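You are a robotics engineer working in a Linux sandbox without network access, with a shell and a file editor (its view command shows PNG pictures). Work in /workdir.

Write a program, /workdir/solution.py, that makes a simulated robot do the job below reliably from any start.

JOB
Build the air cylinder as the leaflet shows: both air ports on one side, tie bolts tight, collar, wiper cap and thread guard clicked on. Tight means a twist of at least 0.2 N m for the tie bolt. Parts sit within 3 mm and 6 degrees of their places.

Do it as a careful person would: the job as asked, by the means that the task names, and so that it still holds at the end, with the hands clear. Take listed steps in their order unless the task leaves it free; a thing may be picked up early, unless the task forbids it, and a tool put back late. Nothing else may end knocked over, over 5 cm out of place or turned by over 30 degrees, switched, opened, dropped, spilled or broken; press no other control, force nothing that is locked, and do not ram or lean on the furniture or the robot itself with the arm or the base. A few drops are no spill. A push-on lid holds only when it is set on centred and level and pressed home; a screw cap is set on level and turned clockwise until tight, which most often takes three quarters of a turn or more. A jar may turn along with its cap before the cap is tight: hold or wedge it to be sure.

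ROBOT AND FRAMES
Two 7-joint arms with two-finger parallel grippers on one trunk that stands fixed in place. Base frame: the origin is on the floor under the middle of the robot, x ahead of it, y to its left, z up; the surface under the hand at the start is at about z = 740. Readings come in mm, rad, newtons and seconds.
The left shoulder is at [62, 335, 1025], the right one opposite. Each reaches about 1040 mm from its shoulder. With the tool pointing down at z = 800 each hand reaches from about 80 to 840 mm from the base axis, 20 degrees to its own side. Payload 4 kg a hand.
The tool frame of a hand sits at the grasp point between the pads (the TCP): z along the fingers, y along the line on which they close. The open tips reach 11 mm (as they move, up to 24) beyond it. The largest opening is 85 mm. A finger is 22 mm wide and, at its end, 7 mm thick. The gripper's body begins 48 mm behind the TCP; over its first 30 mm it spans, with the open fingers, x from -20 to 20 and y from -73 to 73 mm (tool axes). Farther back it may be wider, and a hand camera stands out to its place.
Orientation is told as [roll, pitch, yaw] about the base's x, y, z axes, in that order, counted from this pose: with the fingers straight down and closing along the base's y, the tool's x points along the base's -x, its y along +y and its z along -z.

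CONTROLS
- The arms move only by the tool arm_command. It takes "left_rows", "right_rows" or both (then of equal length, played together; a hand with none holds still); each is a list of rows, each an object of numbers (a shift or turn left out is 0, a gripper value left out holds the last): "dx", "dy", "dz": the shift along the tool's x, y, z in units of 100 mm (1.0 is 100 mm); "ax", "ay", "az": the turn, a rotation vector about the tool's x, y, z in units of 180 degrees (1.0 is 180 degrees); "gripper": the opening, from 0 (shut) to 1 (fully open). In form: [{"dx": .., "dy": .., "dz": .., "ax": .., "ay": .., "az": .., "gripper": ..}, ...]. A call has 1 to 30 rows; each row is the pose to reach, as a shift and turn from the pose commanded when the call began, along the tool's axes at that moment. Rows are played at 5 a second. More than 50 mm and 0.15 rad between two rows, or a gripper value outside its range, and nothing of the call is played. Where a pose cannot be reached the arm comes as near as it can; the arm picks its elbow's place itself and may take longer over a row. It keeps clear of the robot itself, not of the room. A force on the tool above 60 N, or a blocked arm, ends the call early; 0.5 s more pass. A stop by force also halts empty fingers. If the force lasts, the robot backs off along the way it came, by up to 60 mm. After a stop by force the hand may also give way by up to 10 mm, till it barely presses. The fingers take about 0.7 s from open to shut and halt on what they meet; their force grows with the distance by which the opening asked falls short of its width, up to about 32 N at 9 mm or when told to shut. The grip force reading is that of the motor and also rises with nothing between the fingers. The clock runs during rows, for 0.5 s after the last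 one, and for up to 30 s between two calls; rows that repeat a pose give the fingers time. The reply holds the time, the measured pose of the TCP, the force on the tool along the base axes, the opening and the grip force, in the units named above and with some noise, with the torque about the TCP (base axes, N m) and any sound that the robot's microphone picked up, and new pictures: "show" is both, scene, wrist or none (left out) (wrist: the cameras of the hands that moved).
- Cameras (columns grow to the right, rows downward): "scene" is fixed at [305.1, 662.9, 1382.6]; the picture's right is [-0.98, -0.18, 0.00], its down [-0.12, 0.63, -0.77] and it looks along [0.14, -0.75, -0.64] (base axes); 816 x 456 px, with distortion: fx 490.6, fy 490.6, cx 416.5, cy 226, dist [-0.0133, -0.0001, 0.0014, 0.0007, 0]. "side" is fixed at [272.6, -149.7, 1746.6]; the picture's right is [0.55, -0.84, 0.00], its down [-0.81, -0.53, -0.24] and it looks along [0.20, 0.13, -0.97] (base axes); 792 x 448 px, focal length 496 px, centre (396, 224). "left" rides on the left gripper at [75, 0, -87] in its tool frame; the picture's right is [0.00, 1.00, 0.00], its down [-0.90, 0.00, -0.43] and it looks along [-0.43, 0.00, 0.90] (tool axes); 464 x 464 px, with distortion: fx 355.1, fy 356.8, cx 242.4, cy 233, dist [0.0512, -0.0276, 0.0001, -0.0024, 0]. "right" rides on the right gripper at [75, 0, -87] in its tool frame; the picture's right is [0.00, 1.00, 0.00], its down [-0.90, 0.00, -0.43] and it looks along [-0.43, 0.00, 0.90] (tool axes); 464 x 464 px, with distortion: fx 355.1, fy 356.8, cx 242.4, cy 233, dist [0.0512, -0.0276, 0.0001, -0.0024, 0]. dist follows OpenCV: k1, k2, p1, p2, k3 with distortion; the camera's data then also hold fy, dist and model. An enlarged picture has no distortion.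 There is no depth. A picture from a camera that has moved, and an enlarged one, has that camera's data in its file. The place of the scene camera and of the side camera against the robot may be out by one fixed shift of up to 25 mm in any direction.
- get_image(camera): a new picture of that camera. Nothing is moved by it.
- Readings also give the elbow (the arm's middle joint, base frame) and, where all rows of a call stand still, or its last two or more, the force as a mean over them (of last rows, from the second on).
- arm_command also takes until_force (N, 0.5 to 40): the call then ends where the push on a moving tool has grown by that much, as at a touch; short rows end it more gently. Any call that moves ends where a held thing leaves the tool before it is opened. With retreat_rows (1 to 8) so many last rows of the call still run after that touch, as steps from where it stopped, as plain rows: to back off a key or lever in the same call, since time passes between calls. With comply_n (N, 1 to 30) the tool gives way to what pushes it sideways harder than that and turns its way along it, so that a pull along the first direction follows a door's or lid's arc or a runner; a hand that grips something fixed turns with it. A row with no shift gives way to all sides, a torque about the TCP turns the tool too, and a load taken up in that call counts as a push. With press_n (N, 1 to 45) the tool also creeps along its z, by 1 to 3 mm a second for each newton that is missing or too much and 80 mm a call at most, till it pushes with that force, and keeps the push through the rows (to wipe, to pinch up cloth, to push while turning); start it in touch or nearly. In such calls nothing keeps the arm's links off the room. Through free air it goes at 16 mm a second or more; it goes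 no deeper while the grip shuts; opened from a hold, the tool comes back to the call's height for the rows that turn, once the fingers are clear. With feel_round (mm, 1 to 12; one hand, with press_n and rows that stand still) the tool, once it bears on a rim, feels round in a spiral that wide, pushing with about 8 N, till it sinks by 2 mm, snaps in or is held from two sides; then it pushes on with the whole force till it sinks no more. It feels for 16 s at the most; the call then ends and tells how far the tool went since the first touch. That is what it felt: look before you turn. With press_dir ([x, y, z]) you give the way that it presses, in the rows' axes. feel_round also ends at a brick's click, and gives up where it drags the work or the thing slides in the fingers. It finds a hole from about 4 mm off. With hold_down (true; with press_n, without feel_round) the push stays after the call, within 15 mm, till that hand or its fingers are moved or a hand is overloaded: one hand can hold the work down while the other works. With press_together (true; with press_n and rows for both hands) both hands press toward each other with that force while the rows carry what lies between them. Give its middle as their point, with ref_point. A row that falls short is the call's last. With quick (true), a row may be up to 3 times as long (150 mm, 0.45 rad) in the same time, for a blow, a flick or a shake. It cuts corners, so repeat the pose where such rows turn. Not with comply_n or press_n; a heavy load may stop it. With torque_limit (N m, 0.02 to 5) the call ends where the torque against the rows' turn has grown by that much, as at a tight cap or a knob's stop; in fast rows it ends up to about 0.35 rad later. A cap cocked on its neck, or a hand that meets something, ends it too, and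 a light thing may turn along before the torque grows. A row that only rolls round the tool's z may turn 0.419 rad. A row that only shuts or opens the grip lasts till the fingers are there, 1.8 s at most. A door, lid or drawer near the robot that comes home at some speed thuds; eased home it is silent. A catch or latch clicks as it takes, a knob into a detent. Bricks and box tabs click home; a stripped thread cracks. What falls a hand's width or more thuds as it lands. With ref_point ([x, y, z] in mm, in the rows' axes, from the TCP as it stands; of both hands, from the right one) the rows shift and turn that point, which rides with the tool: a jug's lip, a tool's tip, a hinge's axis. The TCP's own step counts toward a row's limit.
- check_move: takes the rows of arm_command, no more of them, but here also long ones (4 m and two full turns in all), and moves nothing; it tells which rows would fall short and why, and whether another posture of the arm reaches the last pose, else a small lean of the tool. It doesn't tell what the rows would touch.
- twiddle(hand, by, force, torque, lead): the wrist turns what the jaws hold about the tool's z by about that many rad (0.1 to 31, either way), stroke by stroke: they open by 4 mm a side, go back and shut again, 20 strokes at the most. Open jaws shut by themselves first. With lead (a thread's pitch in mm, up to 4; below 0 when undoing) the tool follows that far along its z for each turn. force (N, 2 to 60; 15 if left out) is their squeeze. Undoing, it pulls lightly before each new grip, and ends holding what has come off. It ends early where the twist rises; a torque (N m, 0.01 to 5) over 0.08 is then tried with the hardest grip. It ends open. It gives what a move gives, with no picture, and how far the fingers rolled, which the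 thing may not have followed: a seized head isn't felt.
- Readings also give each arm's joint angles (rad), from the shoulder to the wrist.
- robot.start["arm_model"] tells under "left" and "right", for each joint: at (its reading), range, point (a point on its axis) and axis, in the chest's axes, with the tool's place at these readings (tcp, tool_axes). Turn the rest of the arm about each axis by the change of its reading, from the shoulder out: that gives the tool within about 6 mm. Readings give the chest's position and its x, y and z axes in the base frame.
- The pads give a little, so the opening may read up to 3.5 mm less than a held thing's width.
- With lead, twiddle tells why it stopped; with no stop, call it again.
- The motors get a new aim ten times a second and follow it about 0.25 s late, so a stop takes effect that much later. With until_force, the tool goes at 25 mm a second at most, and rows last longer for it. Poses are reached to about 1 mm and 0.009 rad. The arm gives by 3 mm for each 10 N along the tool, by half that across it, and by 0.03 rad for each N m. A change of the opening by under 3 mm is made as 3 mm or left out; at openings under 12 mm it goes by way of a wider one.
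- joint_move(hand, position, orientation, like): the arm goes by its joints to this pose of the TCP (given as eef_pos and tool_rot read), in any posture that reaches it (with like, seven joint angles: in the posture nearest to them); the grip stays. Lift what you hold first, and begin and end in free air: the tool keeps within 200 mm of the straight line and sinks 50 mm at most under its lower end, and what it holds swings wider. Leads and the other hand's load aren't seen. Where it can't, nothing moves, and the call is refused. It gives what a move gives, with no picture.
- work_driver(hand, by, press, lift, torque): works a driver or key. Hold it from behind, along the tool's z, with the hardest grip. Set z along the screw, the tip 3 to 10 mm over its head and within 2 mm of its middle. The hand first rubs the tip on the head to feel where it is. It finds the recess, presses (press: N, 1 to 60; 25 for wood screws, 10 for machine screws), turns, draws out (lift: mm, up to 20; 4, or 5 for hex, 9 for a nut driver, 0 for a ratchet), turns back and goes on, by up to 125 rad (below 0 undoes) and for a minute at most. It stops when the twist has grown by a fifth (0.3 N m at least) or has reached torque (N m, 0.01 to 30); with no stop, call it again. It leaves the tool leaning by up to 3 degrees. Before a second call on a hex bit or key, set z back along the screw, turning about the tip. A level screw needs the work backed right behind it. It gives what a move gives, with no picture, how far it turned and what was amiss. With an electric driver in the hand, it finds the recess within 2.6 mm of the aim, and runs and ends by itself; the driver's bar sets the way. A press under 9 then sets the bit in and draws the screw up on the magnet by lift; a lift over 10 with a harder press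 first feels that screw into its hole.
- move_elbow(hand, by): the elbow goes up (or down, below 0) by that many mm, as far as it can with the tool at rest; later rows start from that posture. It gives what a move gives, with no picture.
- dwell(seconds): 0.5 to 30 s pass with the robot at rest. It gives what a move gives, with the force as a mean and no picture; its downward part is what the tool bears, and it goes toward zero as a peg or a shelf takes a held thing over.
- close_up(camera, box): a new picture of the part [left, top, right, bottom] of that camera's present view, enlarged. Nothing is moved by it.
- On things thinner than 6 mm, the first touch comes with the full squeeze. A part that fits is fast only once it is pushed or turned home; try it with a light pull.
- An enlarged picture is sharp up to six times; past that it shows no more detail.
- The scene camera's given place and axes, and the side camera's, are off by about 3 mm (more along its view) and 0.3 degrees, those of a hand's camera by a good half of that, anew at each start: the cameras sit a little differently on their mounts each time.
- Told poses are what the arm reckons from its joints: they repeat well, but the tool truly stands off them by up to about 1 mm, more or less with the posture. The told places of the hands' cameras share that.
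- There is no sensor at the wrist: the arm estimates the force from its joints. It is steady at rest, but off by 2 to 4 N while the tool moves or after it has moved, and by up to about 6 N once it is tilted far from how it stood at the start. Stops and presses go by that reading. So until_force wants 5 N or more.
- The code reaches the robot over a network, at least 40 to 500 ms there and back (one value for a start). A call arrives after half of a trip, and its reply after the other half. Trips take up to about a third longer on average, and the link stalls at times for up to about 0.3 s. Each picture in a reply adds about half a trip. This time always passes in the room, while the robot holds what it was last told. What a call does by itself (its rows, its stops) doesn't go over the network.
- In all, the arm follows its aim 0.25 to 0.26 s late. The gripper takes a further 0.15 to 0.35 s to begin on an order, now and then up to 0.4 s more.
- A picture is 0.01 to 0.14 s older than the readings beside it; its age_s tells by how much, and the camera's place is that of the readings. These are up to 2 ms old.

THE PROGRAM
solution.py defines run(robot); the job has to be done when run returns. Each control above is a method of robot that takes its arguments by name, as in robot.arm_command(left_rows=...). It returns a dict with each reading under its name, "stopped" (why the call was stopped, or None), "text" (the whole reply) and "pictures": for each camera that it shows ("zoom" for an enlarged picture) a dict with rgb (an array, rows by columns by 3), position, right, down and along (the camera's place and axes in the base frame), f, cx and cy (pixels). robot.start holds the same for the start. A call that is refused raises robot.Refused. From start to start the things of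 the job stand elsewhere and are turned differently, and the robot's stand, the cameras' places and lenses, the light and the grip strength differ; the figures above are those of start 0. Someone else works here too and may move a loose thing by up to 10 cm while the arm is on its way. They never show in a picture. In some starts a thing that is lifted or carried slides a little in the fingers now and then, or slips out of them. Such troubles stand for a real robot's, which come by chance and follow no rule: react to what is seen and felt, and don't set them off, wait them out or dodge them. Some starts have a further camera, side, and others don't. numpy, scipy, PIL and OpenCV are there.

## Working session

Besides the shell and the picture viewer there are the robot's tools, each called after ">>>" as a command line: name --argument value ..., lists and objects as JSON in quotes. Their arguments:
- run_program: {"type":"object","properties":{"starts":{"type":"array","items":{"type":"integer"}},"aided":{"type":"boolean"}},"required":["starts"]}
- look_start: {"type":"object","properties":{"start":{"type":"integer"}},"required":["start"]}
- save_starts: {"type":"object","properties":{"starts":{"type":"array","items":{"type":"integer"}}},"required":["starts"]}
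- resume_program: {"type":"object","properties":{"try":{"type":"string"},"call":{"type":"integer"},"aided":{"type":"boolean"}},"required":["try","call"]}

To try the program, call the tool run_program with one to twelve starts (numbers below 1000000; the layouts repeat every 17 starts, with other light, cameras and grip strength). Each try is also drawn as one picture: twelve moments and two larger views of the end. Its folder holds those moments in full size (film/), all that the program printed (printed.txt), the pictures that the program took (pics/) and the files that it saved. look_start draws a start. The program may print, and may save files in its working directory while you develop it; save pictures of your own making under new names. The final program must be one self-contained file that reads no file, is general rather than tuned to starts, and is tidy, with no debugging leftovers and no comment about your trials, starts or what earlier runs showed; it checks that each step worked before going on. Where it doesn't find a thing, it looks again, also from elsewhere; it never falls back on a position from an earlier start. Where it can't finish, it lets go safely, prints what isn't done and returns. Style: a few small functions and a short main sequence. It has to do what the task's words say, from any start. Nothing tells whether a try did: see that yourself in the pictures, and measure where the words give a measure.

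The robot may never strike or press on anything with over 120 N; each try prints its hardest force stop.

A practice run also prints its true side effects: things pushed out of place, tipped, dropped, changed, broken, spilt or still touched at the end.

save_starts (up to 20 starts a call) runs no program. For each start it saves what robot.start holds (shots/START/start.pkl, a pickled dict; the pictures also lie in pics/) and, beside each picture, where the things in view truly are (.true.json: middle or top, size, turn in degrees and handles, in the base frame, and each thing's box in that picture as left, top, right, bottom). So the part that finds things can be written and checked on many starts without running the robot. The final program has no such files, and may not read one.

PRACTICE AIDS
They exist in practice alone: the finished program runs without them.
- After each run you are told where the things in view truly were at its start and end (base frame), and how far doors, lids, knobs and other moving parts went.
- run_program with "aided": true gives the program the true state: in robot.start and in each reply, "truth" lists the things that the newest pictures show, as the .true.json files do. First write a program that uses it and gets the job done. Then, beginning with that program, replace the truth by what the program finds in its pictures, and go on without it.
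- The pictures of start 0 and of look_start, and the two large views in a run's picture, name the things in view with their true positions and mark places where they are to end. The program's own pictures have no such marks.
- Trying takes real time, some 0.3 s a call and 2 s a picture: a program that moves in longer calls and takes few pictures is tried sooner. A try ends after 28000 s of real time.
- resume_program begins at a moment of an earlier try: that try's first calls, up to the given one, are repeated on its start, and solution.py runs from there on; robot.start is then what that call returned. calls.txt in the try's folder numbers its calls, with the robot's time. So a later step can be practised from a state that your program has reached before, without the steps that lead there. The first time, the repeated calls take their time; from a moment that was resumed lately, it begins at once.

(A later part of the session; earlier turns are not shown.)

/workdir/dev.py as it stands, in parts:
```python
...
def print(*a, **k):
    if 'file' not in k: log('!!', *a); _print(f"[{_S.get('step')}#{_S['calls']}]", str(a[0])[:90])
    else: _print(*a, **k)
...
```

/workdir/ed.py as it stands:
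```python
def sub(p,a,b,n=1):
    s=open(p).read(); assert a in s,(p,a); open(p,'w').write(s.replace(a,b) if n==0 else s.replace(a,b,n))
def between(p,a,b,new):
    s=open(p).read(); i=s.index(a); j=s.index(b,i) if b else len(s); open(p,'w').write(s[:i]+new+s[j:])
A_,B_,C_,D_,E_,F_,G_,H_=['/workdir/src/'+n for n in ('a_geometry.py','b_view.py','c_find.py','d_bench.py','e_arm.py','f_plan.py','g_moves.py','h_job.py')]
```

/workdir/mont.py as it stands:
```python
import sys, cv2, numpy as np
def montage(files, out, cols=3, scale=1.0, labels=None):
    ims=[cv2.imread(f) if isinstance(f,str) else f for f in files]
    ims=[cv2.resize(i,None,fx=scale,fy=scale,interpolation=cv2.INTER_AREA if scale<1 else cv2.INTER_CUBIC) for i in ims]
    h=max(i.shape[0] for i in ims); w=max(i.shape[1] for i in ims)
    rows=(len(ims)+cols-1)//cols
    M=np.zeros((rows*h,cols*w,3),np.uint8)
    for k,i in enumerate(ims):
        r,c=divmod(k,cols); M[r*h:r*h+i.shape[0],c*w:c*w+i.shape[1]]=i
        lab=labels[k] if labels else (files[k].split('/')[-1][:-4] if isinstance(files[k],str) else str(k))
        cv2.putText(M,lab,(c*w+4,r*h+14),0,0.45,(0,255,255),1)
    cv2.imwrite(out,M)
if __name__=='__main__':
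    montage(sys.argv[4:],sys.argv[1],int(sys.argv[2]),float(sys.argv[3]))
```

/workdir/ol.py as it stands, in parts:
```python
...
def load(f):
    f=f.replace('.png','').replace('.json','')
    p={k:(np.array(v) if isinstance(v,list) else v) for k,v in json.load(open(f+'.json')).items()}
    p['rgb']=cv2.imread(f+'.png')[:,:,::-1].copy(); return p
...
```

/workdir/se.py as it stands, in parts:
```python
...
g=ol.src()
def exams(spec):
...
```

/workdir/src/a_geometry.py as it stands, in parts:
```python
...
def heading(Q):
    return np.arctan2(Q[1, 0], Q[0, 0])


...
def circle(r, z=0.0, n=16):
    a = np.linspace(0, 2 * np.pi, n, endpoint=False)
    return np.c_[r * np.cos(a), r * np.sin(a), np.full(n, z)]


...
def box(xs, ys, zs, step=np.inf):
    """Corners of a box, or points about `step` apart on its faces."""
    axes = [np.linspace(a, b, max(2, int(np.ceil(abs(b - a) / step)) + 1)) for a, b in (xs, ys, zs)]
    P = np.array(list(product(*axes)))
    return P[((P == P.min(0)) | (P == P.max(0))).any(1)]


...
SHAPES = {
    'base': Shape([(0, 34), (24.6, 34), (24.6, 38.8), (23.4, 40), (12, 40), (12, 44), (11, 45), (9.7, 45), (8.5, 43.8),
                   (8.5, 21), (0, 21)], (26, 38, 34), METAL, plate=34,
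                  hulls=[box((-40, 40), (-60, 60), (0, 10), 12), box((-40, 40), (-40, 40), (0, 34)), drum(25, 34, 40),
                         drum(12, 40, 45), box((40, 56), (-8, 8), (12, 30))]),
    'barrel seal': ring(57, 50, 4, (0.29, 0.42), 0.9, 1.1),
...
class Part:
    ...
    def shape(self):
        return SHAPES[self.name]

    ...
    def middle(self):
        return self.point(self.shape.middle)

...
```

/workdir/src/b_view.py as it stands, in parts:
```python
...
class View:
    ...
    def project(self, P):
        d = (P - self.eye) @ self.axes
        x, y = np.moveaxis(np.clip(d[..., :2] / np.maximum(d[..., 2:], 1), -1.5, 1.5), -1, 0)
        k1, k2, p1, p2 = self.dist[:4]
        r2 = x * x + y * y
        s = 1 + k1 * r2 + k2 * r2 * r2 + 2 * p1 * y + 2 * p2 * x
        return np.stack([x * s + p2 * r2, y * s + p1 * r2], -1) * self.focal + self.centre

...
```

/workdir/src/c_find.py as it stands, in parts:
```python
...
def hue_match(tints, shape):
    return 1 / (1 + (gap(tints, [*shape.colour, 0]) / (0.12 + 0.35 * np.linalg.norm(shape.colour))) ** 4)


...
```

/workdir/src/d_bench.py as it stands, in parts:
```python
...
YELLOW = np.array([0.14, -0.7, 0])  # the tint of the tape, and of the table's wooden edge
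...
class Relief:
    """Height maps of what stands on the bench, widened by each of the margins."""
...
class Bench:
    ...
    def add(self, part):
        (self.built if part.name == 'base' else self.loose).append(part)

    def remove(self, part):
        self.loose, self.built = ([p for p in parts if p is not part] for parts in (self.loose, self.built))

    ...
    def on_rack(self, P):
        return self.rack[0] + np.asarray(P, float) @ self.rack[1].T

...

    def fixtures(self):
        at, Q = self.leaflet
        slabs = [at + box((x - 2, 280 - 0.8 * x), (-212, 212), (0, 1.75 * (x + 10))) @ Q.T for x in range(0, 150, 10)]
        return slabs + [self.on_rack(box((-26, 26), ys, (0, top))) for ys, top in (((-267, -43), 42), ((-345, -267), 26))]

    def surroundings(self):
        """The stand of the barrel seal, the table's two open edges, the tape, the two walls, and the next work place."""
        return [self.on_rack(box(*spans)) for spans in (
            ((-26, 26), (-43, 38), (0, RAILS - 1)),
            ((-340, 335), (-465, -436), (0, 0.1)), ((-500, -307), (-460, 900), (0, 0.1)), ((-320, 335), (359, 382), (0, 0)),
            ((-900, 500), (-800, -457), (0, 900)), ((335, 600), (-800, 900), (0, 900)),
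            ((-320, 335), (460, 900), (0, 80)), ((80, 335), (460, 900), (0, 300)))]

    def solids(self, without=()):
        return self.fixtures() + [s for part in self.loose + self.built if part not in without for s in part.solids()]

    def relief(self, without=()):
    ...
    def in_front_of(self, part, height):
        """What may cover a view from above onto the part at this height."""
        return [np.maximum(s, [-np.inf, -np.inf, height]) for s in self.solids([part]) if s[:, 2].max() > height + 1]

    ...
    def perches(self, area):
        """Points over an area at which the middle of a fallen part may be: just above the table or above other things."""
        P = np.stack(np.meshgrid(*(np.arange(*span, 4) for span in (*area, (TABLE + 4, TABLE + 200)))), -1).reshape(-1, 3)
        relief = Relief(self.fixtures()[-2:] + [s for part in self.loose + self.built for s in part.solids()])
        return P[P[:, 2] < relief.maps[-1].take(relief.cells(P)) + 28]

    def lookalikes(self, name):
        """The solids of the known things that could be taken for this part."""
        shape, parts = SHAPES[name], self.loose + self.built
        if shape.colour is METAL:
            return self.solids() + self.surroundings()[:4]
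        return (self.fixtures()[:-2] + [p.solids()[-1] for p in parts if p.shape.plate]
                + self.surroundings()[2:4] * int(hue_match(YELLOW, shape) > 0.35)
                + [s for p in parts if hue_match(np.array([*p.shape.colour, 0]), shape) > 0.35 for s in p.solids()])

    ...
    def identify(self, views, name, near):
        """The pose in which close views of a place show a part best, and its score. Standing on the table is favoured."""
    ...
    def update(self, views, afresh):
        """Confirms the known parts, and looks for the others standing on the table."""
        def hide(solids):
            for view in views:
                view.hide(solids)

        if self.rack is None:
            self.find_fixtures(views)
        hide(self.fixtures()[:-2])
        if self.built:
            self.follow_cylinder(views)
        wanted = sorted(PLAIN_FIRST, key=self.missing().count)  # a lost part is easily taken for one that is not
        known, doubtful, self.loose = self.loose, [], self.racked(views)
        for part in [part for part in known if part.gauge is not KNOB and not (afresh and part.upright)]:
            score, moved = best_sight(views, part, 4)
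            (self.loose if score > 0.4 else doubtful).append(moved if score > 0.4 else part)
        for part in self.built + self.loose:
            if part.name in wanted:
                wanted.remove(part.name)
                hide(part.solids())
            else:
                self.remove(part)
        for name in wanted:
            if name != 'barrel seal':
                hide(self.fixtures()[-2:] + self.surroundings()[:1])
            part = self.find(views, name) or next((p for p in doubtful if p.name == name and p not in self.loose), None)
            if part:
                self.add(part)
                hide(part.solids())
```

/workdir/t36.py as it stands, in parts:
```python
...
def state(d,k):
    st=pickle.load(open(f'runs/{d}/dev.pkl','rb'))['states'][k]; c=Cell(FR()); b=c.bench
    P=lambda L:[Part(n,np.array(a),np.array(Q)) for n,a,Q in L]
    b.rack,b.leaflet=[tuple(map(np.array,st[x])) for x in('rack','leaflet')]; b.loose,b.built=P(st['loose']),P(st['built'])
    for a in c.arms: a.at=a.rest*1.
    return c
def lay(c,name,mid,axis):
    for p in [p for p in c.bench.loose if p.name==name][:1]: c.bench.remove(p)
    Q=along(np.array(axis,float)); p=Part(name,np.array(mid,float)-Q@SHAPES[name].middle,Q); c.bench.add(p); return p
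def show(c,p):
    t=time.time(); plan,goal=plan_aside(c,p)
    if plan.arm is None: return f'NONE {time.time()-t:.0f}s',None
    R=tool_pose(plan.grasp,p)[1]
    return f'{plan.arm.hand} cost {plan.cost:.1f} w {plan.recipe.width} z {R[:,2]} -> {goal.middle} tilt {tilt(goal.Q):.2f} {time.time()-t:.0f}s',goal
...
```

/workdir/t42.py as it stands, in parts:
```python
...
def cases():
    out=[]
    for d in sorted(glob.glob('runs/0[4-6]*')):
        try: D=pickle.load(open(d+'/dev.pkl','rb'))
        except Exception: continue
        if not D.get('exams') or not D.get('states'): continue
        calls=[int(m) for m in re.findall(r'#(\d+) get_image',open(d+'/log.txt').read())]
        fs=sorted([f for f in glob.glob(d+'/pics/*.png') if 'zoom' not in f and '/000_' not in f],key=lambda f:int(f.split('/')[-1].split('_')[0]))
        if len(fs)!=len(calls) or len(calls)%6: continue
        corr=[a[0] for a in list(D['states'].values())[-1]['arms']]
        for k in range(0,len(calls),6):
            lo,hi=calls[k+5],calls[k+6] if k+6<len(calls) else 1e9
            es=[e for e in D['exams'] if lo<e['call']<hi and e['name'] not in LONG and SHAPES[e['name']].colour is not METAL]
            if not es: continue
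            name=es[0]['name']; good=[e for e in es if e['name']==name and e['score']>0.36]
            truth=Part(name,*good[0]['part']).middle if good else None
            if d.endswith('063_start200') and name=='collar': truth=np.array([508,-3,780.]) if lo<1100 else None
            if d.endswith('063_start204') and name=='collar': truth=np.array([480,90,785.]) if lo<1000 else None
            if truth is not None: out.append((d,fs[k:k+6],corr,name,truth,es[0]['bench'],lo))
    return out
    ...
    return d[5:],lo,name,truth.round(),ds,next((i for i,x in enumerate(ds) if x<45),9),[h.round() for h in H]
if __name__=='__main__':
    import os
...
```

View /workdir/m1.png

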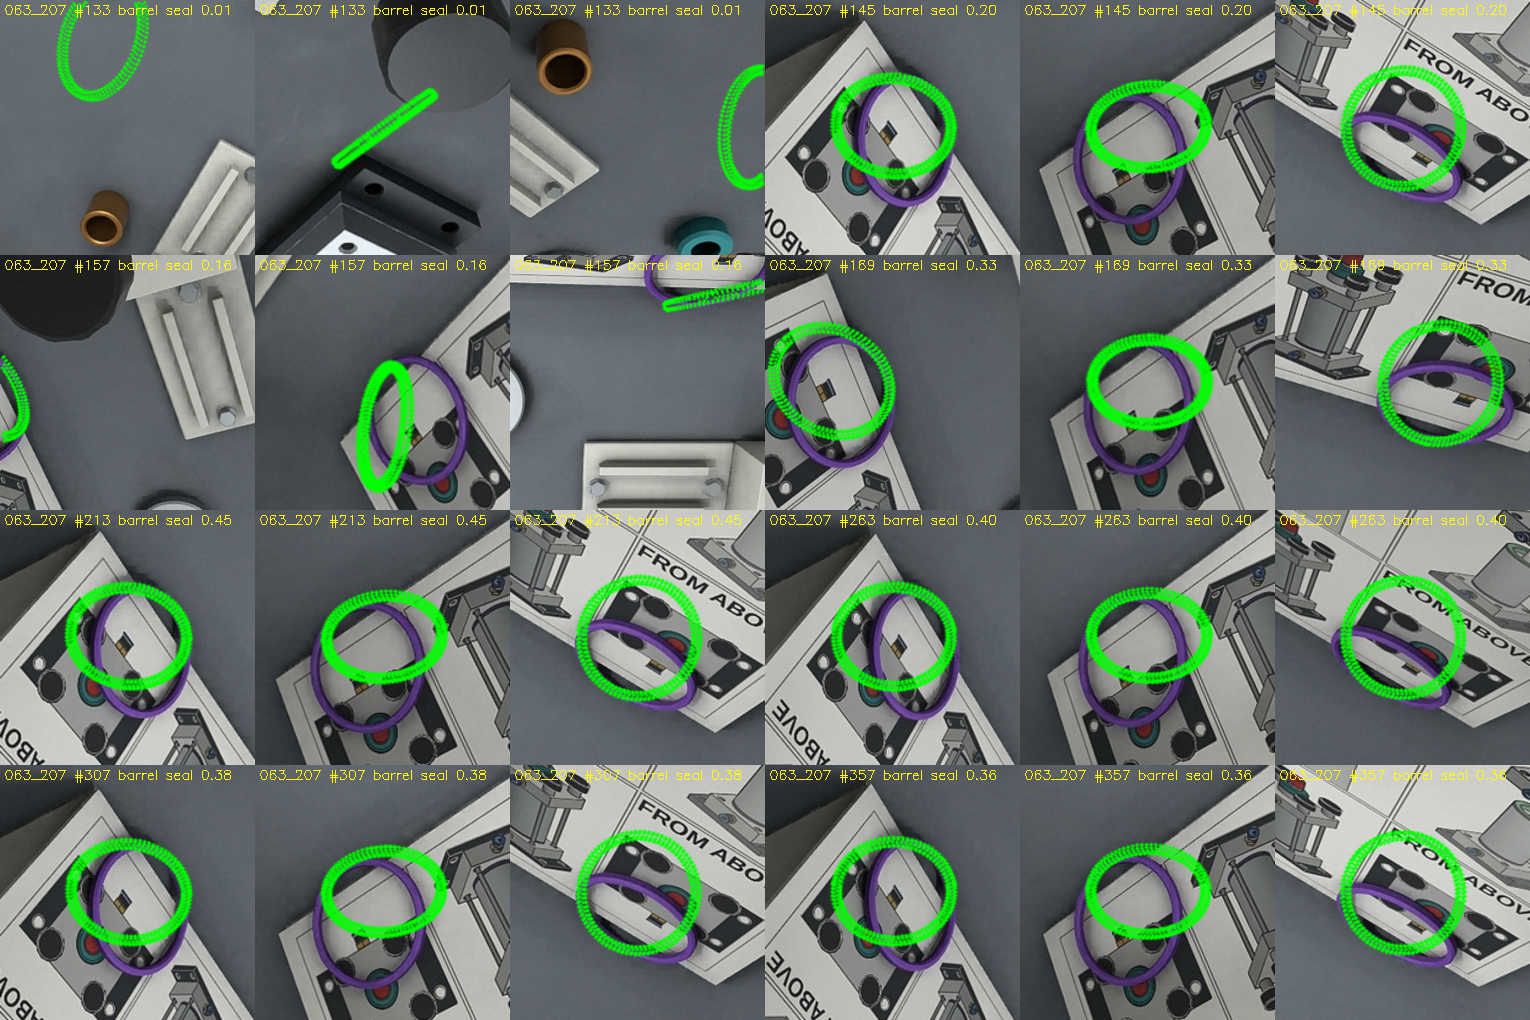

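```bash
cd /workdir && cp -r src /tmp/src_a && python3 - <<'E'
from ed import *
between(D_,"    def fixtures(self):","    def surroundings(self):",'''    def leaflet_solids(self):
        at, Q = self.leaflet
        return [at + box((x - 2, 280 - 0.8 * x), (-212, 212), (0, 1.75 * (x + 10))) @ Q.T for x in range(0, 150, 10)]

    def rack_solids(self):
        return [self.on_rack(box((-26, 26), ys, (0, top))) for ys, top in (((-267, -43), 42), ((-345, -267), 26))]

''')
sub(D_,'''    def solids(self, without=()):
        return self.fixtures() + [s for part in self.loose + self.built if part not in without for s in part.solids()]
''','''    def things(self, without=()):
        return self.rack_solids() + [s for part in self.loose + self.built if part not in without for s in part.solids()]

    def solids(self, without=()):
        return self.leaflet_solids() + self.things(without)
''')
sub(D_,"for s in self.solids([part]) if s[:, 2].max() > height + 1]","for s in self.things([part]) if s[:, 2].max() > height + 1]")
sub(D_,"Relief(self.fixtures()[-2:] + [s for part in self.loose + self.built for s in part.solids()])","Relief(self.things())")
sub(D_,'''        return (self.fixtures()[:-2] + [p.solids()[-1] for p in parts if p.shape.plate]
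                + self.surroundings()[2:4] * int(hue_match(YELLOW, shape) > 0.35)
''','''        return ([p.solids()[-1] for p in parts if p.shape.plate] + self.surroundings()[2:4] * int(hue_match(YELLOW, shape) > 0.35)
''')
sub(D_,"hide(self.fixtures()[:-2])","hide(self.leaflet_solids())")
sub(D_,"hide(self.fixtures()[-2:] + self.surroundings()[:1])","hide(self.rack_solids() + self.surroundings()[:1])")
E
python3 t42.py | cut -c1-200
cat > t43.py <<'E'
# identify regression: t43.py [pattern] [metal]
import sys,glob,pickle,numpy as np
from se import exams,g
from multiprocessing import Pool
Part=g['Part']
def one(d):
    out=[]; seen=set()
    try: D=pickle.load(open(d+'/dev.pkl','rb'))
    except Exception: return out
    if not D.get('exams') or 'bench' not in D['exams'][0]: return out
    for r,e,vs,b in exams(d[5:].replace('start','')):
        metal=g['SHAPES'][e['name']].colour is g['METAL']
        if metal!=('metal' in sys.argv) or not vs: continue
        old=e['part'] and Part(e['name'],*e['part'])
        key=(e['name'],e['score']>0.33,*(np.round(old.middle/15) if old and e['score']>0.33 else []))
        if key in seen and '207' not in r: continue
        seen.add(key)
        s,p=b.identify(vs,e['name'],e['near'])
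        same=bool(p and old and np.linalg.norm(p.middle-old.middle)<3.5 and abs(p.Q[:,2]@old.Q[:,2])>0.97)
        out.append((r,e['call'],e['name'],e['score'],s,same,old and old.middle.round(),p and p.middle.round(),p and p.Q[:,2].round(2)))
    return out
if __name__=='__main__':
    R=[x for o in Pool(2).imap(one,sorted(glob.glob('runs/'+sys.argv[1]+'*'))) for x in o]
    for r in R:
        if (r[3]>0.33)!=(r[4]>0.33) or r[3]>0.33 and not r[5] or r[3]<0.22<r[4]: print(*r[:3],f'{r[3]:.2f} -> {r[4]:.2f}',*r[5:])
    print(len(R),sum(r[3]>0.33 for r in R),np.mean([r[4]-r[3] for r in R if r[3]>0.33]))
E
time python3 t43.py '06[0-3]'
```

```text
049_start116 691 wiper cap [454. -90. 755.] [125, 188, 346] 9 [array([520.,  17., 752.]), array([496.,  93., 936.]), array([720., 133., 764.])]
052_start201 847 wiper cap [454. -89. 756.] [142, 183, 97] 9 [array([546.,  20., 748.]), array([502.,  88., 936.]), array([502.,  -4., 896.])]
055_start113 552 collar [336.  45. 754.] [141, 511, 487] 9 [array([474.,  74., 836.]), array([822., 202., 756.]), array([822.,  66., 744.])]
057_start210 875 collar [557. -41. 754.] [142, 103, 392] 9 [array([526.,  98., 840.]), array([562.,  62., 748.]), array([862., 206., 764.])]
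057_start213 1273 guide bush [387. -52. 753.] [82, 450, 399] 9 [array([ 436., -118.,  760.]), array([832.,  18., 744.]), array([708., 186., 764.])]
062_start203 26 collar [442.   4. 754.] [187, 506, 534] 9 [array([ 591., -110.,  748.]), array([947.,  46., 744.]), array([943., 190., 748.])]
062_start205 26 collar [404. -54. 753.] [300, 550, 382] 9 [array([ 336., -347.,  744.]), array([864., 249., 752.]), array([760.,  89., 744.])]
186 [179   0   0   0   0   0   0   0   0   7]
061_133 362 magnet ring 0.12 -> 0.43 False [541. -32. 763.] [442.  48. 769.] [0.29 0.22 0.93]
062_203 345 guide bush 0.31 -> 0.39 False [ 680. -536.  752.] [ 679. -539.  745.] [1.   0.   0.01]
062_203 699 guide bush 0.34 -> 0.40 False [ 679. -536.  752.] [ 679. -540.  745.] [1.   0.   0.01]
063_200 1112 collar 0.37 -> 0.04 False [583. 323. 757.] [679. 422. 762.] [-0.    0.79  0.62]
063_200 1355 collar 0.37 -> 0.04 False [583. 323. 758.] [688. 422. 762.] [-0.01  0.78  0.62]
063_200 1561 collar 0.37 -> 0.19 False [388. 321. 757.] [451. 322. 756.] [-0.    0.89  0.45]
063_204 1462 collar 0.34 -> 0.21 False [356. 321. 756.] [489. 265. 847.] [0.   0.85 0.53]
063_207 145 barrel seal 0.20 -> 0.32 False [ 791. -150.  742.] [ 780. -154.  765.] [-0.82  0.03  0.58]
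063_207 169 barrel seal 0.33 -> 0.30 False [ 791. -156.  742.] [ 781. -154.  764.] [-0.79  0.05  0.61]
063_207 213 barrel seal 0.45 -> 0.25 False [ 791. -151.  742.] [ 780. -154.  765.] [-0.89  0.05  0.46]
063_207 263 barrel seal 0.40 -> 0.22 False [ 791. -154.  742.] [ 780. -154.  765.] [-0.9   0.04  0.44]
063_207 307 barrel seal 0.38 -> 0.29 False [ 789. -151.  742.] [ 780. -154.  764.] [-0.81  0.02  0.58]
063_207 357 barrel seal 0.36 -> 0.22 False [ 791. -151.  742.] [ 780. -154.  765.] [-0.9   0.04  0.44]
063_207 413 barrel seal 0.38 -> 0.37 False [ 791. -153.  742.] [ 779. -154.  765.] [-0.85  0.03  0.53]
063_207 463 barrel seal 0.36 -> 0.30 False [ 789. -154.  742.] [ 780. -155.  764.] [-0.82  0.03  0.57]
063_207 507 barrel seal 0.43 -> 0.25 False [ 791. -152.  742.] [ 780. -154.  765.] [-0.88  0.05  0.46]
063_207 557 barrel seal 0.44 -> 0.24 False [ 791. -155.  742.] [ 780. -154.  765.] [-0.89  0.05  0.44]
95 76 -0.026336785999131054
real	2m23.581s
user	4m36.408s
sys	0m2.792s
```

```bash
cd /workdir && python3 - <<'E'
from ed import *
sub(D_,"return [at + box((x - 2, 280 - 0.8 * x), (-212, 212), (0, 1.75 * (x + 10))) @ Q.T for x in range(0, 150, 10)]",
"return [at + box((x, 280 - 0.8 * x), (-212, 212), (0, 1.75 * x + 2)) @ Q.T for x in range(0, 150, 2)]")
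E
cat > t44.py <<'E'
from t36 import *
c=state('063_start207',1); b=c.bench; print(b.rack[0],b.leaflet[0],heading(b.leaflet[1]))
at,Q=b.leaflet; print('in leaflet frame',(np.array([780,-154,765])-at)@Q)
n=Q@np.array([-0.865,0,0.5])
for name in ('barrel seal','stepped seal','piston seal'):
  for y in (-180,-60,60,180):
    S=SHAPES[name]; mid=at+Q@(np.array([0,y,0])+S.radius*np.array([0.5,0,0.865])+S.height/2*np.array([-0.865,0,0.5]))
    p=lay(c,name,mid,n); print(name,y,mid.round(),show(c,p)[0],flush=True); b.remove(p)
E
python3 t44.py; grep "<< ident" runs/061_start133/log.txt | cut -c1-160
```

```text
[ 666.5 -141.   740. ] [777.   6. 740.] -0.02
in leaflet frame [   6.2  -159.91   25.  ]
barrel seal -180 [ 786. -174.  766.] NONE 13s
barrel seal -60 [788. -54. 766.] left cost 19.5 w 31 z [ 0.87 -0.02 -0.5 ] -> [422.5 -63.  742. ] tilt 0.00 13s
barrel seal 60 [791.  66. 766.] right cost 19.7 w 31 z [ 0.87 -0.02 -0.5 ] -> [422.5 -63.  742. ] tilt 0.00 13s
barrel seal 180 [793. 186. 766.] right cost 19.5 w 31 z [ 0.87 -0.02 -0.5 ] -> [422.5 -63.  742. ] tilt 0.00 14s
stepped seal -180 [ 784. -174.  767.] right cost 18.5 w 9 z [ 0.3  -0.18 -0.94] -> [422.5 -63.  744.5] tilt 0.00 18s
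stepped seal -60 [786. -54. 767.] left cost 11.5 w 20.6 z [ 0.87 -0.02 -0.5 ] -> [422.5 -63.  744.5] tilt 0.00 13s
stepped seal 60 [789.  66. 767.] right cost 10.5 w 9 z [ 0.43 -0.01 -0.9 ] -> [422.5 -63.  744.5] tilt 0.00 11s
stepped seal 180 [791. 186. 767.] right cost 10.8 w 9 z [ 0.78 -0.02 -0.62] -> [410.5  -3.  744.5] tilt 0.00 10s
piston seal -180 [ 782. -174.  763.] right cost 11.0 w 48.8 z [ 0.43 -0.01 -0.9 ] -> [ 446.5 -123.   744.5] tilt 0.00 10s
piston seal -60 [784. -54. 763.] right cost 18.4 w 48.8 z [ 0.44 -0.15 -0.89] -> [ 446.5 -123.   744.5] tilt 0.00 26s
piston seal 60 [787.  66. 763.] right cost 10.5 w 48.8 z [ 0.56 -0.01 -0.83] -> [ 446.5 -123.   744.5] tilt 0.00 12s
piston seal 180 [789. 186. 763.] right cost 11.0 w 48.8 z [ 0.78 -0.02 -0.62] -> [ 446.5 -123.   744.5] tilt 0.00 10s
<< identify bumper ring near [284. -55. 744.] views 3 score 0.69 (array([284.17, -55.68, 744.  ]), array([0., 0., 1.])) 2s
<< identify magnet ring near [446.  46. 817.] views 3 score 0.12 (array([541.4 , -31.75, 763.29]), array([1.  , 0.01, 0.05])) 3s
<< identify magnet ring near [451.  53. 817.] views 3 score 0.15 (array([546.43, -33.14, 772.4 ]), array([ 0.68, -0.01,  0.74])) 5s
<< identify magnet ring near [446.  47. 817.] views 3 score 0.16 (array([541.43, -31.33, 762.76]), array([1.  , 0.01, 0.05])) 3s
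<< identify collar near [ 321. -410.  746.] views 3 score 0.80 (array([ 321.4 , -409.16,  745.5 ]), array([0., 0., 1.])) 3s
<< identify collar near [ 321. -409.  746.] views 3 score 0.71 (array([ 321.45, -409.91,  745.5 ]), array([0., 0., 1.])) 3s
```

```bash
cd /workdir && cat > t45.py <<'E'
from se import *
ims=[]
for r,e,vs,b in exams('063_207:145:145'):
    at,Q=b.leaflet; F=at+g['LEAFLET_FACE']@Q.T
    for v in vs:
        im=v.told['rgb'][:,:,::-1].copy()
        P=np.vstack([np.linspace(a,c,200) for a,c in zip(F,np.roll(F,-1,0))])
        for u in v.project(P): cv2.circle(im,tuple(u.round().astype(int)),1,(0,0,255),-1)
        ims.append(im)
montage(ims,'m1.png',3,1.1,['']*3)
E
python3 t45.py
```

```text
(no output)
```

View /workdir/m1.png

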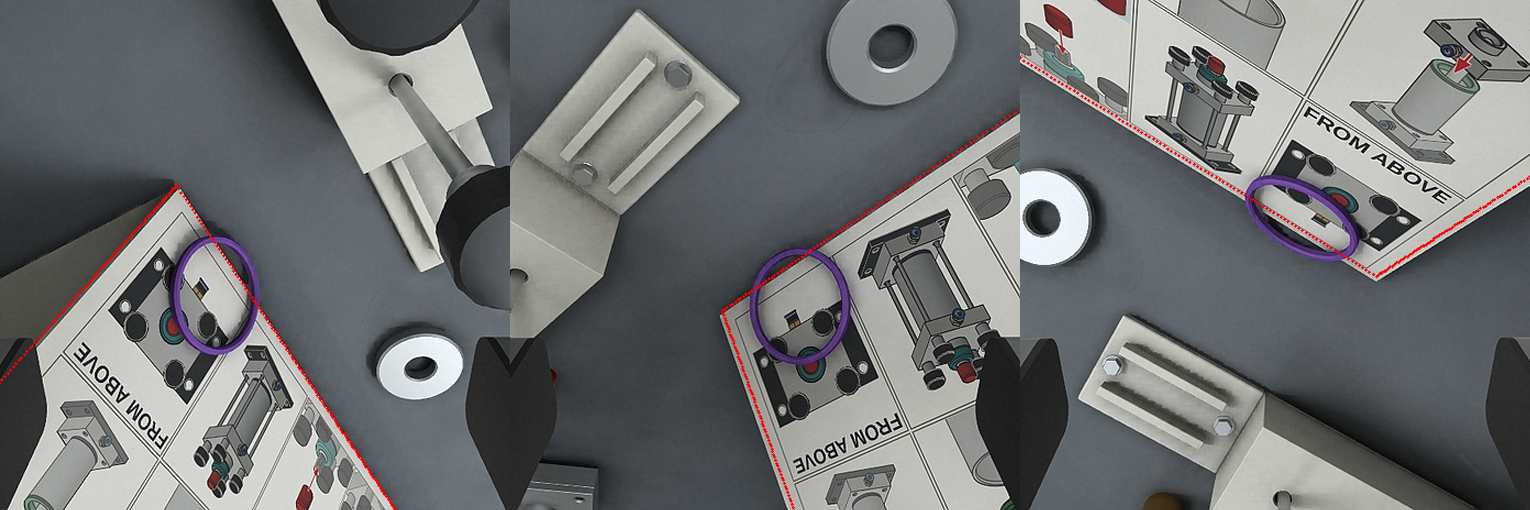

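```bash
cd /workdir && python3 - <<'E'
from ed import *
sub(D_,"box((x, 280 - 0.8 * x), (-212, 212), (0, 1.75 * x + 2))","box((x - 2, 280 - 0.8 * x), (-212, 212), (0, 1.75 * x + 4))")
E
cat > t44.py <<'E'
from t36 import *
c=state('063_start207',1); b=c.bench; at,Q=b.leaflet
for ax in ([-0.79,0.05,0.61],[-0.89,0.05,0.46]):
  for dy in (0,120):
    p=lay(c,'barrel seal',[780+0.02*dy,-154+dy,765],ax); print(ax,dy,show(c,p)[0],flush=True); b.remove(p)
E
python3 t44.py; tail -22 t4.py; (time python3 t4.py > t4_new.txt) 2>&1 | grep real; diff t4_after.txt t4_new.txt | cut -c1-220 | head -40; wc -l t4_new.txt
```

```text
[-0.79, 0.05, 0.61] 0 left cost 18.9 w 31 z [ 0.79 -0.05 -0.61] -> [422.5 -63.  742. ] tilt 0.00 16s
[-0.79, 0.05, 0.61] 120 left cost 13.3 w 3.5 z [ 0.83 -0.05 -0.55] -> [409.37   9.   757.74] tilt 0.60 17s
[-0.89, 0.05, 0.46] 0 right cost 17.7 w 3.5 z [ 0.34 -0.02 -0.94] -> [421.37 -51.   757.74] tilt 0.60 17s
[-0.89, 0.05, 0.46] 120 left cost 12.2 w 31 z [ 0.89 -0.05 -0.46] -> [422.5 -63.  742. ] tilt 0.00 11s
def one(s):
    c=mk(s); b=c.bench; out=[]; t0=time.time()
    base=b.base
    out.append(f'L{s%17} base {base.at[:2].round()} rem {remoteness(c,base.at):.0f}')
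    if remoteness(c,base.at)>80:
        p,g=plan_aside(c,base); out.append(f'MOVE {g.at[:2].round()} {p.cost:.1f}'); b.built[0]=g
    line=[]
    for name,h,*corner in [*STACK,*[('tie bolt',30,k) for k in CROSSWISE],*TOP]:
        goal=seat(b,name,h,*corner); entry=max(x[:,2].max() for p in b.built for x in p.solids())
        plan,part=min(((plan_carry(c,p,goal,entry,RECIPES[name]),p) for p in b.loose if p.name==name),key=lambda t:t[0].cost)
        line.append(f'{name.split()[-1][:3]}:'+(f'{plan.arm.hand[0]}{plan.cost:.1f}'+(f'/{lean(plan,part):.2f}' if lean(plan,part)>0.01 else '') if plan.arm else 'NONE'+str(part.at[:2].round())))
        if plan.cost>8:
            d,g=plan_aside(c,part)
            if d.cost<plan.cost-6: b.loose.remove(part); b.loose.append(g); line[-1]+=f'[aside {d.cost:.1f}/{lean(d,part):.2f} {g.at[:2].round()}'; part=g; plan=plan_carry(c,g,goal,entry,RECIPES[name]); line[-1]+=f' then {plan.cost:.1f}]'
        b.loose.remove(part)
        k=plan_look(c,c.arms,goal.point([0,0,goal.shape.face[2]]),SPINS,(0.3,.15,.45,0),(200,240,280,330))[0]
        if k>3: line[-1]+=f'(look {k:.1f})'
        b.built.append(goal)
    return ' '.join(out+[' '.join(line)+f' t{time.time()-t0:.0f}'])
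if __name__=='__main__':
    from multiprocessing import Pool
    for r in Pool(os.cpu_count()).imap(one,sorted(B,key=lambda s:s%17)): print(r,flush=True)
real	0m58.638s
1,2c1,2
< L0 base [447. 127.] rem 0 sea:l1.3 rin:l1.4/0.15 rod:r1.8/0.15 sea:r3.8/0.75 rin:r4.4/0.75 rin:l3.0/0.75 sea:r3.9/0.75 dis:l1.9/0.07 col:l1.2 bar:l0.8 sea:l4.6 hea:r2.5/0.07 bol:l1.3/0.07 bol:l2.0/0.15 bol:r2.2/0.45 bo
< L1 base [450.  60.] rem 0 sea:r0.8 rin:l1.2/0.15 rod:r1.3/0.07 sea:r3.4/0.75 rin:r4.0/0.75 rin:l3.0/0.75 sea:r3.0/0.75 dis:l1.8 col:r2.3/0.30 bar:l0.8 sea:l4.6 hea:r1.5/0.07 bol:r0.8/0.07 bol:r1.4/0.15 bol:r1.6 bol:l1.
---
> L0 base [447. 127.] rem 0 sea:l1.3 rin:l1.4/0.15 rod:r1.8/0.15 sea:r3.8/0.75 rin:r4.4/0.75 rin:l3.0/0.75 sea:r3.9/0.75 dis:l1.9/0.07 col:l1.2 bar:l0.8 sea:l4.6 hea:r2.5/0.07 bol:l1.3/0.07 bol:l2.0/0.15 bol:r2.2/0.45 bo
> L1 base [450.  60.] rem 0 sea:r0.8 rin:l1.2/0.15 rod:r1.3/0.07 sea:r3.4/0.75 rin:r4.0/0.75 rin:l3.0/0.75 sea:r3.0/0.75 dis:l1.8 col:r2.3/0.30 bar:l0.8 sea:l4.6 hea:r1.5/0.07 bol:r0.8/0.07 bol:r1.4/0.15 bol:r1.6 bol:l1.
4c4
< L3 base [517.  12.] rem 0 sea:r1.3 rin:l0.6 rod:r0.7 sea:r3.0/0.75 rin:r3.0/0.75 rin:r3.9/0.75 sea:r3.0/0.75 dis:r1.6/0.15 col:r2.0/0.30 bar:l0.9 sea:l4.5 hea:r2.0/0.30 bol:r1.4/0.07 bol:r2.0/0.15 bol:r2.3/0.45 bol:r1.
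---
> L3 base [517.  12.] rem 0 sea:r1.3 rin:l0.6 rod:r0.7 sea:r3.0/0.75 rin:r3.0/0.75 rin:r3.9/0.75 sea:r3.0/0.75 dis:r1.6/0.07 col:r2.0/0.30 bar:l0.9 sea:l4.5 hea:r2.0/0.30 bol:r1.4/0.07 bol:r2.0/0.15 bol:r2.3/0.45 bol:r1.
9,11c9,11
< L8 base [411. -32.] rem 0 sea:r1.7 rin:r1.6/0.30 rod:r0.5 sea:l3.8/0.75 rin:r5.2/0.75 rin:l3.1/0.75 sea:r5.1/0.60 dis:r3.3 col:r2.2/0.30 bar:r0.7 sea:l5.4 hea:r1.6/0.15 bol:r0.6 bol:r0.7/0.07 bol:r1.1 bol:r1.0 bus:r2.6
< L10 base [710.  31.] rem 439 MOVE [638.  15.] 6.0 sea:r1.9 rin:r0.8/0.07 rod:r1.3/0.07 sea:r3.0/0.75 rin:r3.0/0.75 rin:l3.4/0.75 sea:l3.0/0.75 dis:r1.6/0.07 col:l1.3/0.07 bar:l1.2/0.15 sea:l3.1 hea:r5.4/0.45 bol:l4.5/0
< L12 base [ 499. -123.] rem 10 sea:r1.7 rin:r1.1/0.07 rod:r2.4/0.45 sea:r3.0/0.75 rin:r3.3/0.60 rin:l3.0/0.75 sea:r4.1/0.75 dis:r10.6/0.07 col:r1.1 bar:l1.5/0.15 sea:l4.5 hea:r0.8 bol:r1.3 bol:r1.3 bol:r1.6/0.07 bol:r1.
---
> L8 base [411. -32.] rem 0 sea:r1.7 rin:r1.6/0.30 rod:r0.5 sea:l3.5/0.75 rin:r5.2/0.75 rin:l3.1/0.75 sea:r5.1/0.60 dis:r3.3 col:r2.2/0.30 bar:r0.7 sea:l5.4 hea:r1.6/0.15 bol:r0.6 bol:r0.7/0.07 bol:r1.1 bol:r1.0 bus:r2.6
> L10 base [710.  31.] rem 439 MOVE [638.  15.] 6.0 sea:r1.9 rin:r0.8/0.07 rod:r1.3/0.07 sea:r3.0/0.75 rin:r3.0/0.75 rin:l3.4/0.75 sea:l3.0/0.75 dis:r1.6/0.07 col:l1.3/0.07 bar:l1.2/0.15 sea:l3.1 hea:r5.4/0.45 bol:l4.5/0
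> L12 base [ 499. -123.] rem 10 sea:r1.7 rin:r1.1/0.07 rod:r2.4/0.45 sea:r3.0/0.75 rin:r3.3/0.60 rin:l3.0/0.75 sea:r4.1/0.75 dis:r10.6/0.07 col:r1.1 bar:l1.5/0.15 sea:l4.5 hea:r0.8 bol:r1.3 bol:r1.3 bol:r1.6/0.07 bol:r1.
13,14c13,14
< L15 base [558.  30.] rem 0 sea:r1.5 rin:r0.9/0.07 rod:r1.0/0.15 sea:r3.6/0.75 rin:r3.9/0.75 rin:l3.4/0.75 sea:l7.9/0.75 dis:l1.7/0.15 col:l1.1 bar:l0.8 sea:l5.4 hea:r0.9 bol:r1.5/0.15 bol:l3.5/0.60 bol:r3.0/0.45 bol:r2
< L16 base [554. -17.] rem 0 sea:r0.9 rin:l1.2/0.07 rod:NONE[ 724. -405.][aside 3.4/0.28 [489. 165.] then 3.0] sea:l3.1/0.75 rin:r3.5/0.60 rin:l3.0/0.75 sea:r3.1/0.60 dis:r1.8/0.30 col:r2.1/0.07 bar:l1.5/0.07 sea:l5.1 he
---
> L15 base [558.  30.] rem 0 sea:r1.5 rin:r0.9/0.07 rod:r1.0/0.15 sea:r3.6/0.75 rin:r3.9/0.75 rin:l3.4/0.75 sea:l7.9/0.75 dis:l1.7/0.15 col:l1.1 bar:l0.8 sea:l5.4 hea:r0.9 bol:r1.5/0.15 bol:l3.5/0.60 bol:r3.0/0.45 bol:r2
> L16 base [554. -17.] rem 0 sea:r0.9 rin:l0.9 rod:NONE[ 724. -405.][aside 3.4/0.28 [489. 165.] then 3.0] sea:l3.1/0.75 rin:r3.5/0.60 rin:l3.0/0.75 sea:r3.1/0.60 dis:r1.8/0.30 col:r2.1/0.07 bar:l1.5/0.07 sea:l5.1 hea:r1.
14 t4_new.txt
```

```bash
cd /workdir && python3 - <<'E'
for a,b in zip(open('t4_after.txt'),open('t4_new.txt')):
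    A,B=a.split(),b.split()
    d=[(x,y) for x,y in zip(A[:-1],B[:-1]) if x!=y]
    print(A[0],d,A[-1],B[-1])
E
cp t4_new.txt t4_after.txt; grep -n "DROP stepped" -A400 runs/063_start208/log.txt | grep "pick\|ident\|!!\|plan_aside\| w[0-9]\." | cut -c1-170 | head -40
```

```text
L0 [] t8 t7
L1 [] t8 t7
L2 [] t8 t8
L3 [('dis:r1.6/0.15', 'dis:r1.6/0.07')] t8 t7
L4 [] t8 t8
L5 [] t8 t8
L6 [] t7 t7
L7 [] t8 t8
L8 [('sea:l3.8/0.75', 'sea:l3.5/0.75')] t7 t6
L10 [] t9 t8
L12 [] t8 t7
L13 [] t8 t8
L15 [] t8 t9
L16 [('rin:l1.2/0.07', 'rin:l0.9')] t11 t11
996:!! DROP stepped seal k 0.61 [513.64 151.53 962.  ]
1005-!! Trouble: the stepped seal is not seen in the fingers
1067-<< identify stepped seal near [489. 235. 744.] views 3 score 0.52 (array([503.67, 150.06, 763.28]), array([ 0.05, -0.75, -0.66])) 9s
1069-<< plan_aside stepped seal cost 3.4 (array([394. , -60. , 768.5]), array([-0., -1.,  0.]), 9) 49s
1071->> pick stepped seal [503.46 153.41 766.28] left cost 3.4 lean 0.13 rise 0
1080-  #769 arm_c l t2174.3 n4  p[476.7, 161.2, 783.1] F[0.5, 3.7, 1.7] w4.9
1082-!! Trouble: the fingers missed the stepped seal
1138-<< identify stepped seal near [501. 154. 763.] views 3 score 0.52 (array([501.13, 153.94, 761.72]), array([ 0.05, -0.69, -0.73])) 14s
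1140-<< plan_aside stepped seal cost 4.2 (array([442. , -48. , 768.5]), array([0., 1., 0.]), 9) 34s
1142->> pick stepped seal [500.91 157.02 764.99] right cost 4.2 lean 0.1 rise 0
1153-  #824 arm_c r t2345.2 n4  p[474.8, 163.5, 781.2] F[-1.2, -0.9, -0.6] w4.9
1155-!! Trouble: the fingers missed the stepped seal
1211-<< identify stepped seal near [502. 154. 762.] views 3 score 0.53 (array([500.89, 153.99, 761.34]), array([ 0.05, -0.69, -0.72])) 13s
1213-<< plan_aside stepped seal cost 4.4 (array([394. , -60. , 768.5]), array([-0., -1.,  0.]), 9) 68s
1215->> pick stepped seal [500.68 157.09 764.6 ] left cost 4.4 lean 0.26 rise 0
1224-  #877 arm_c l t2502.8 n4  p[525.7, 171.2, 778.2] F[1.2, 1.7, 1.3] w4.1
1226-!! Trouble: the fingers missed the stepped seal
1282-<< identify stepped seal near [502. 153. 762.] views 3 score 0.52 (array([501.79, 151.64, 761.95]), array([ 0.04, -0.67, -0.74])) 8s
1284-<< plan_aside stepped seal cost 4.7 (array([394. , -60. , 768.5]), array([-0., -1.,  0.]), 9) 53s
1286->> pick stepped seal [501.61 154.66 765.28] left cost 4.7 lean 0.22 rise 0
1295-  #930 arm_c l t2676.7 n4  p[475.6, 165.9, 778.7] F[1.4, 2.6, 2.1] w4.3
1297-!! Trouble: the fingers missed the stepped seal
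1353-<< identify stepped seal near [502. 153. 762.] views 3 score 0.52 (array([500.32, 151.72, 762.15]), array([ 0.04, -0.7 , -0.72])) 12s
1355-<< plan_aside stepped seal cost 5.8 (array([394. , -60. , 768.5]), array([-0., -1.,  0.]), 9) 59s
1357->> pick stepped seal [500.14 154.86 765.38] left cost 5.8 lean 0.1 rise 0
1366-  #983 arm_c l t2834.7 n4  p[474.2, 162.1, 782.0] F[0.0, 1.5, 3.0] w4.3
1368-!! Trouble: the fingers missed the stepped seal
```

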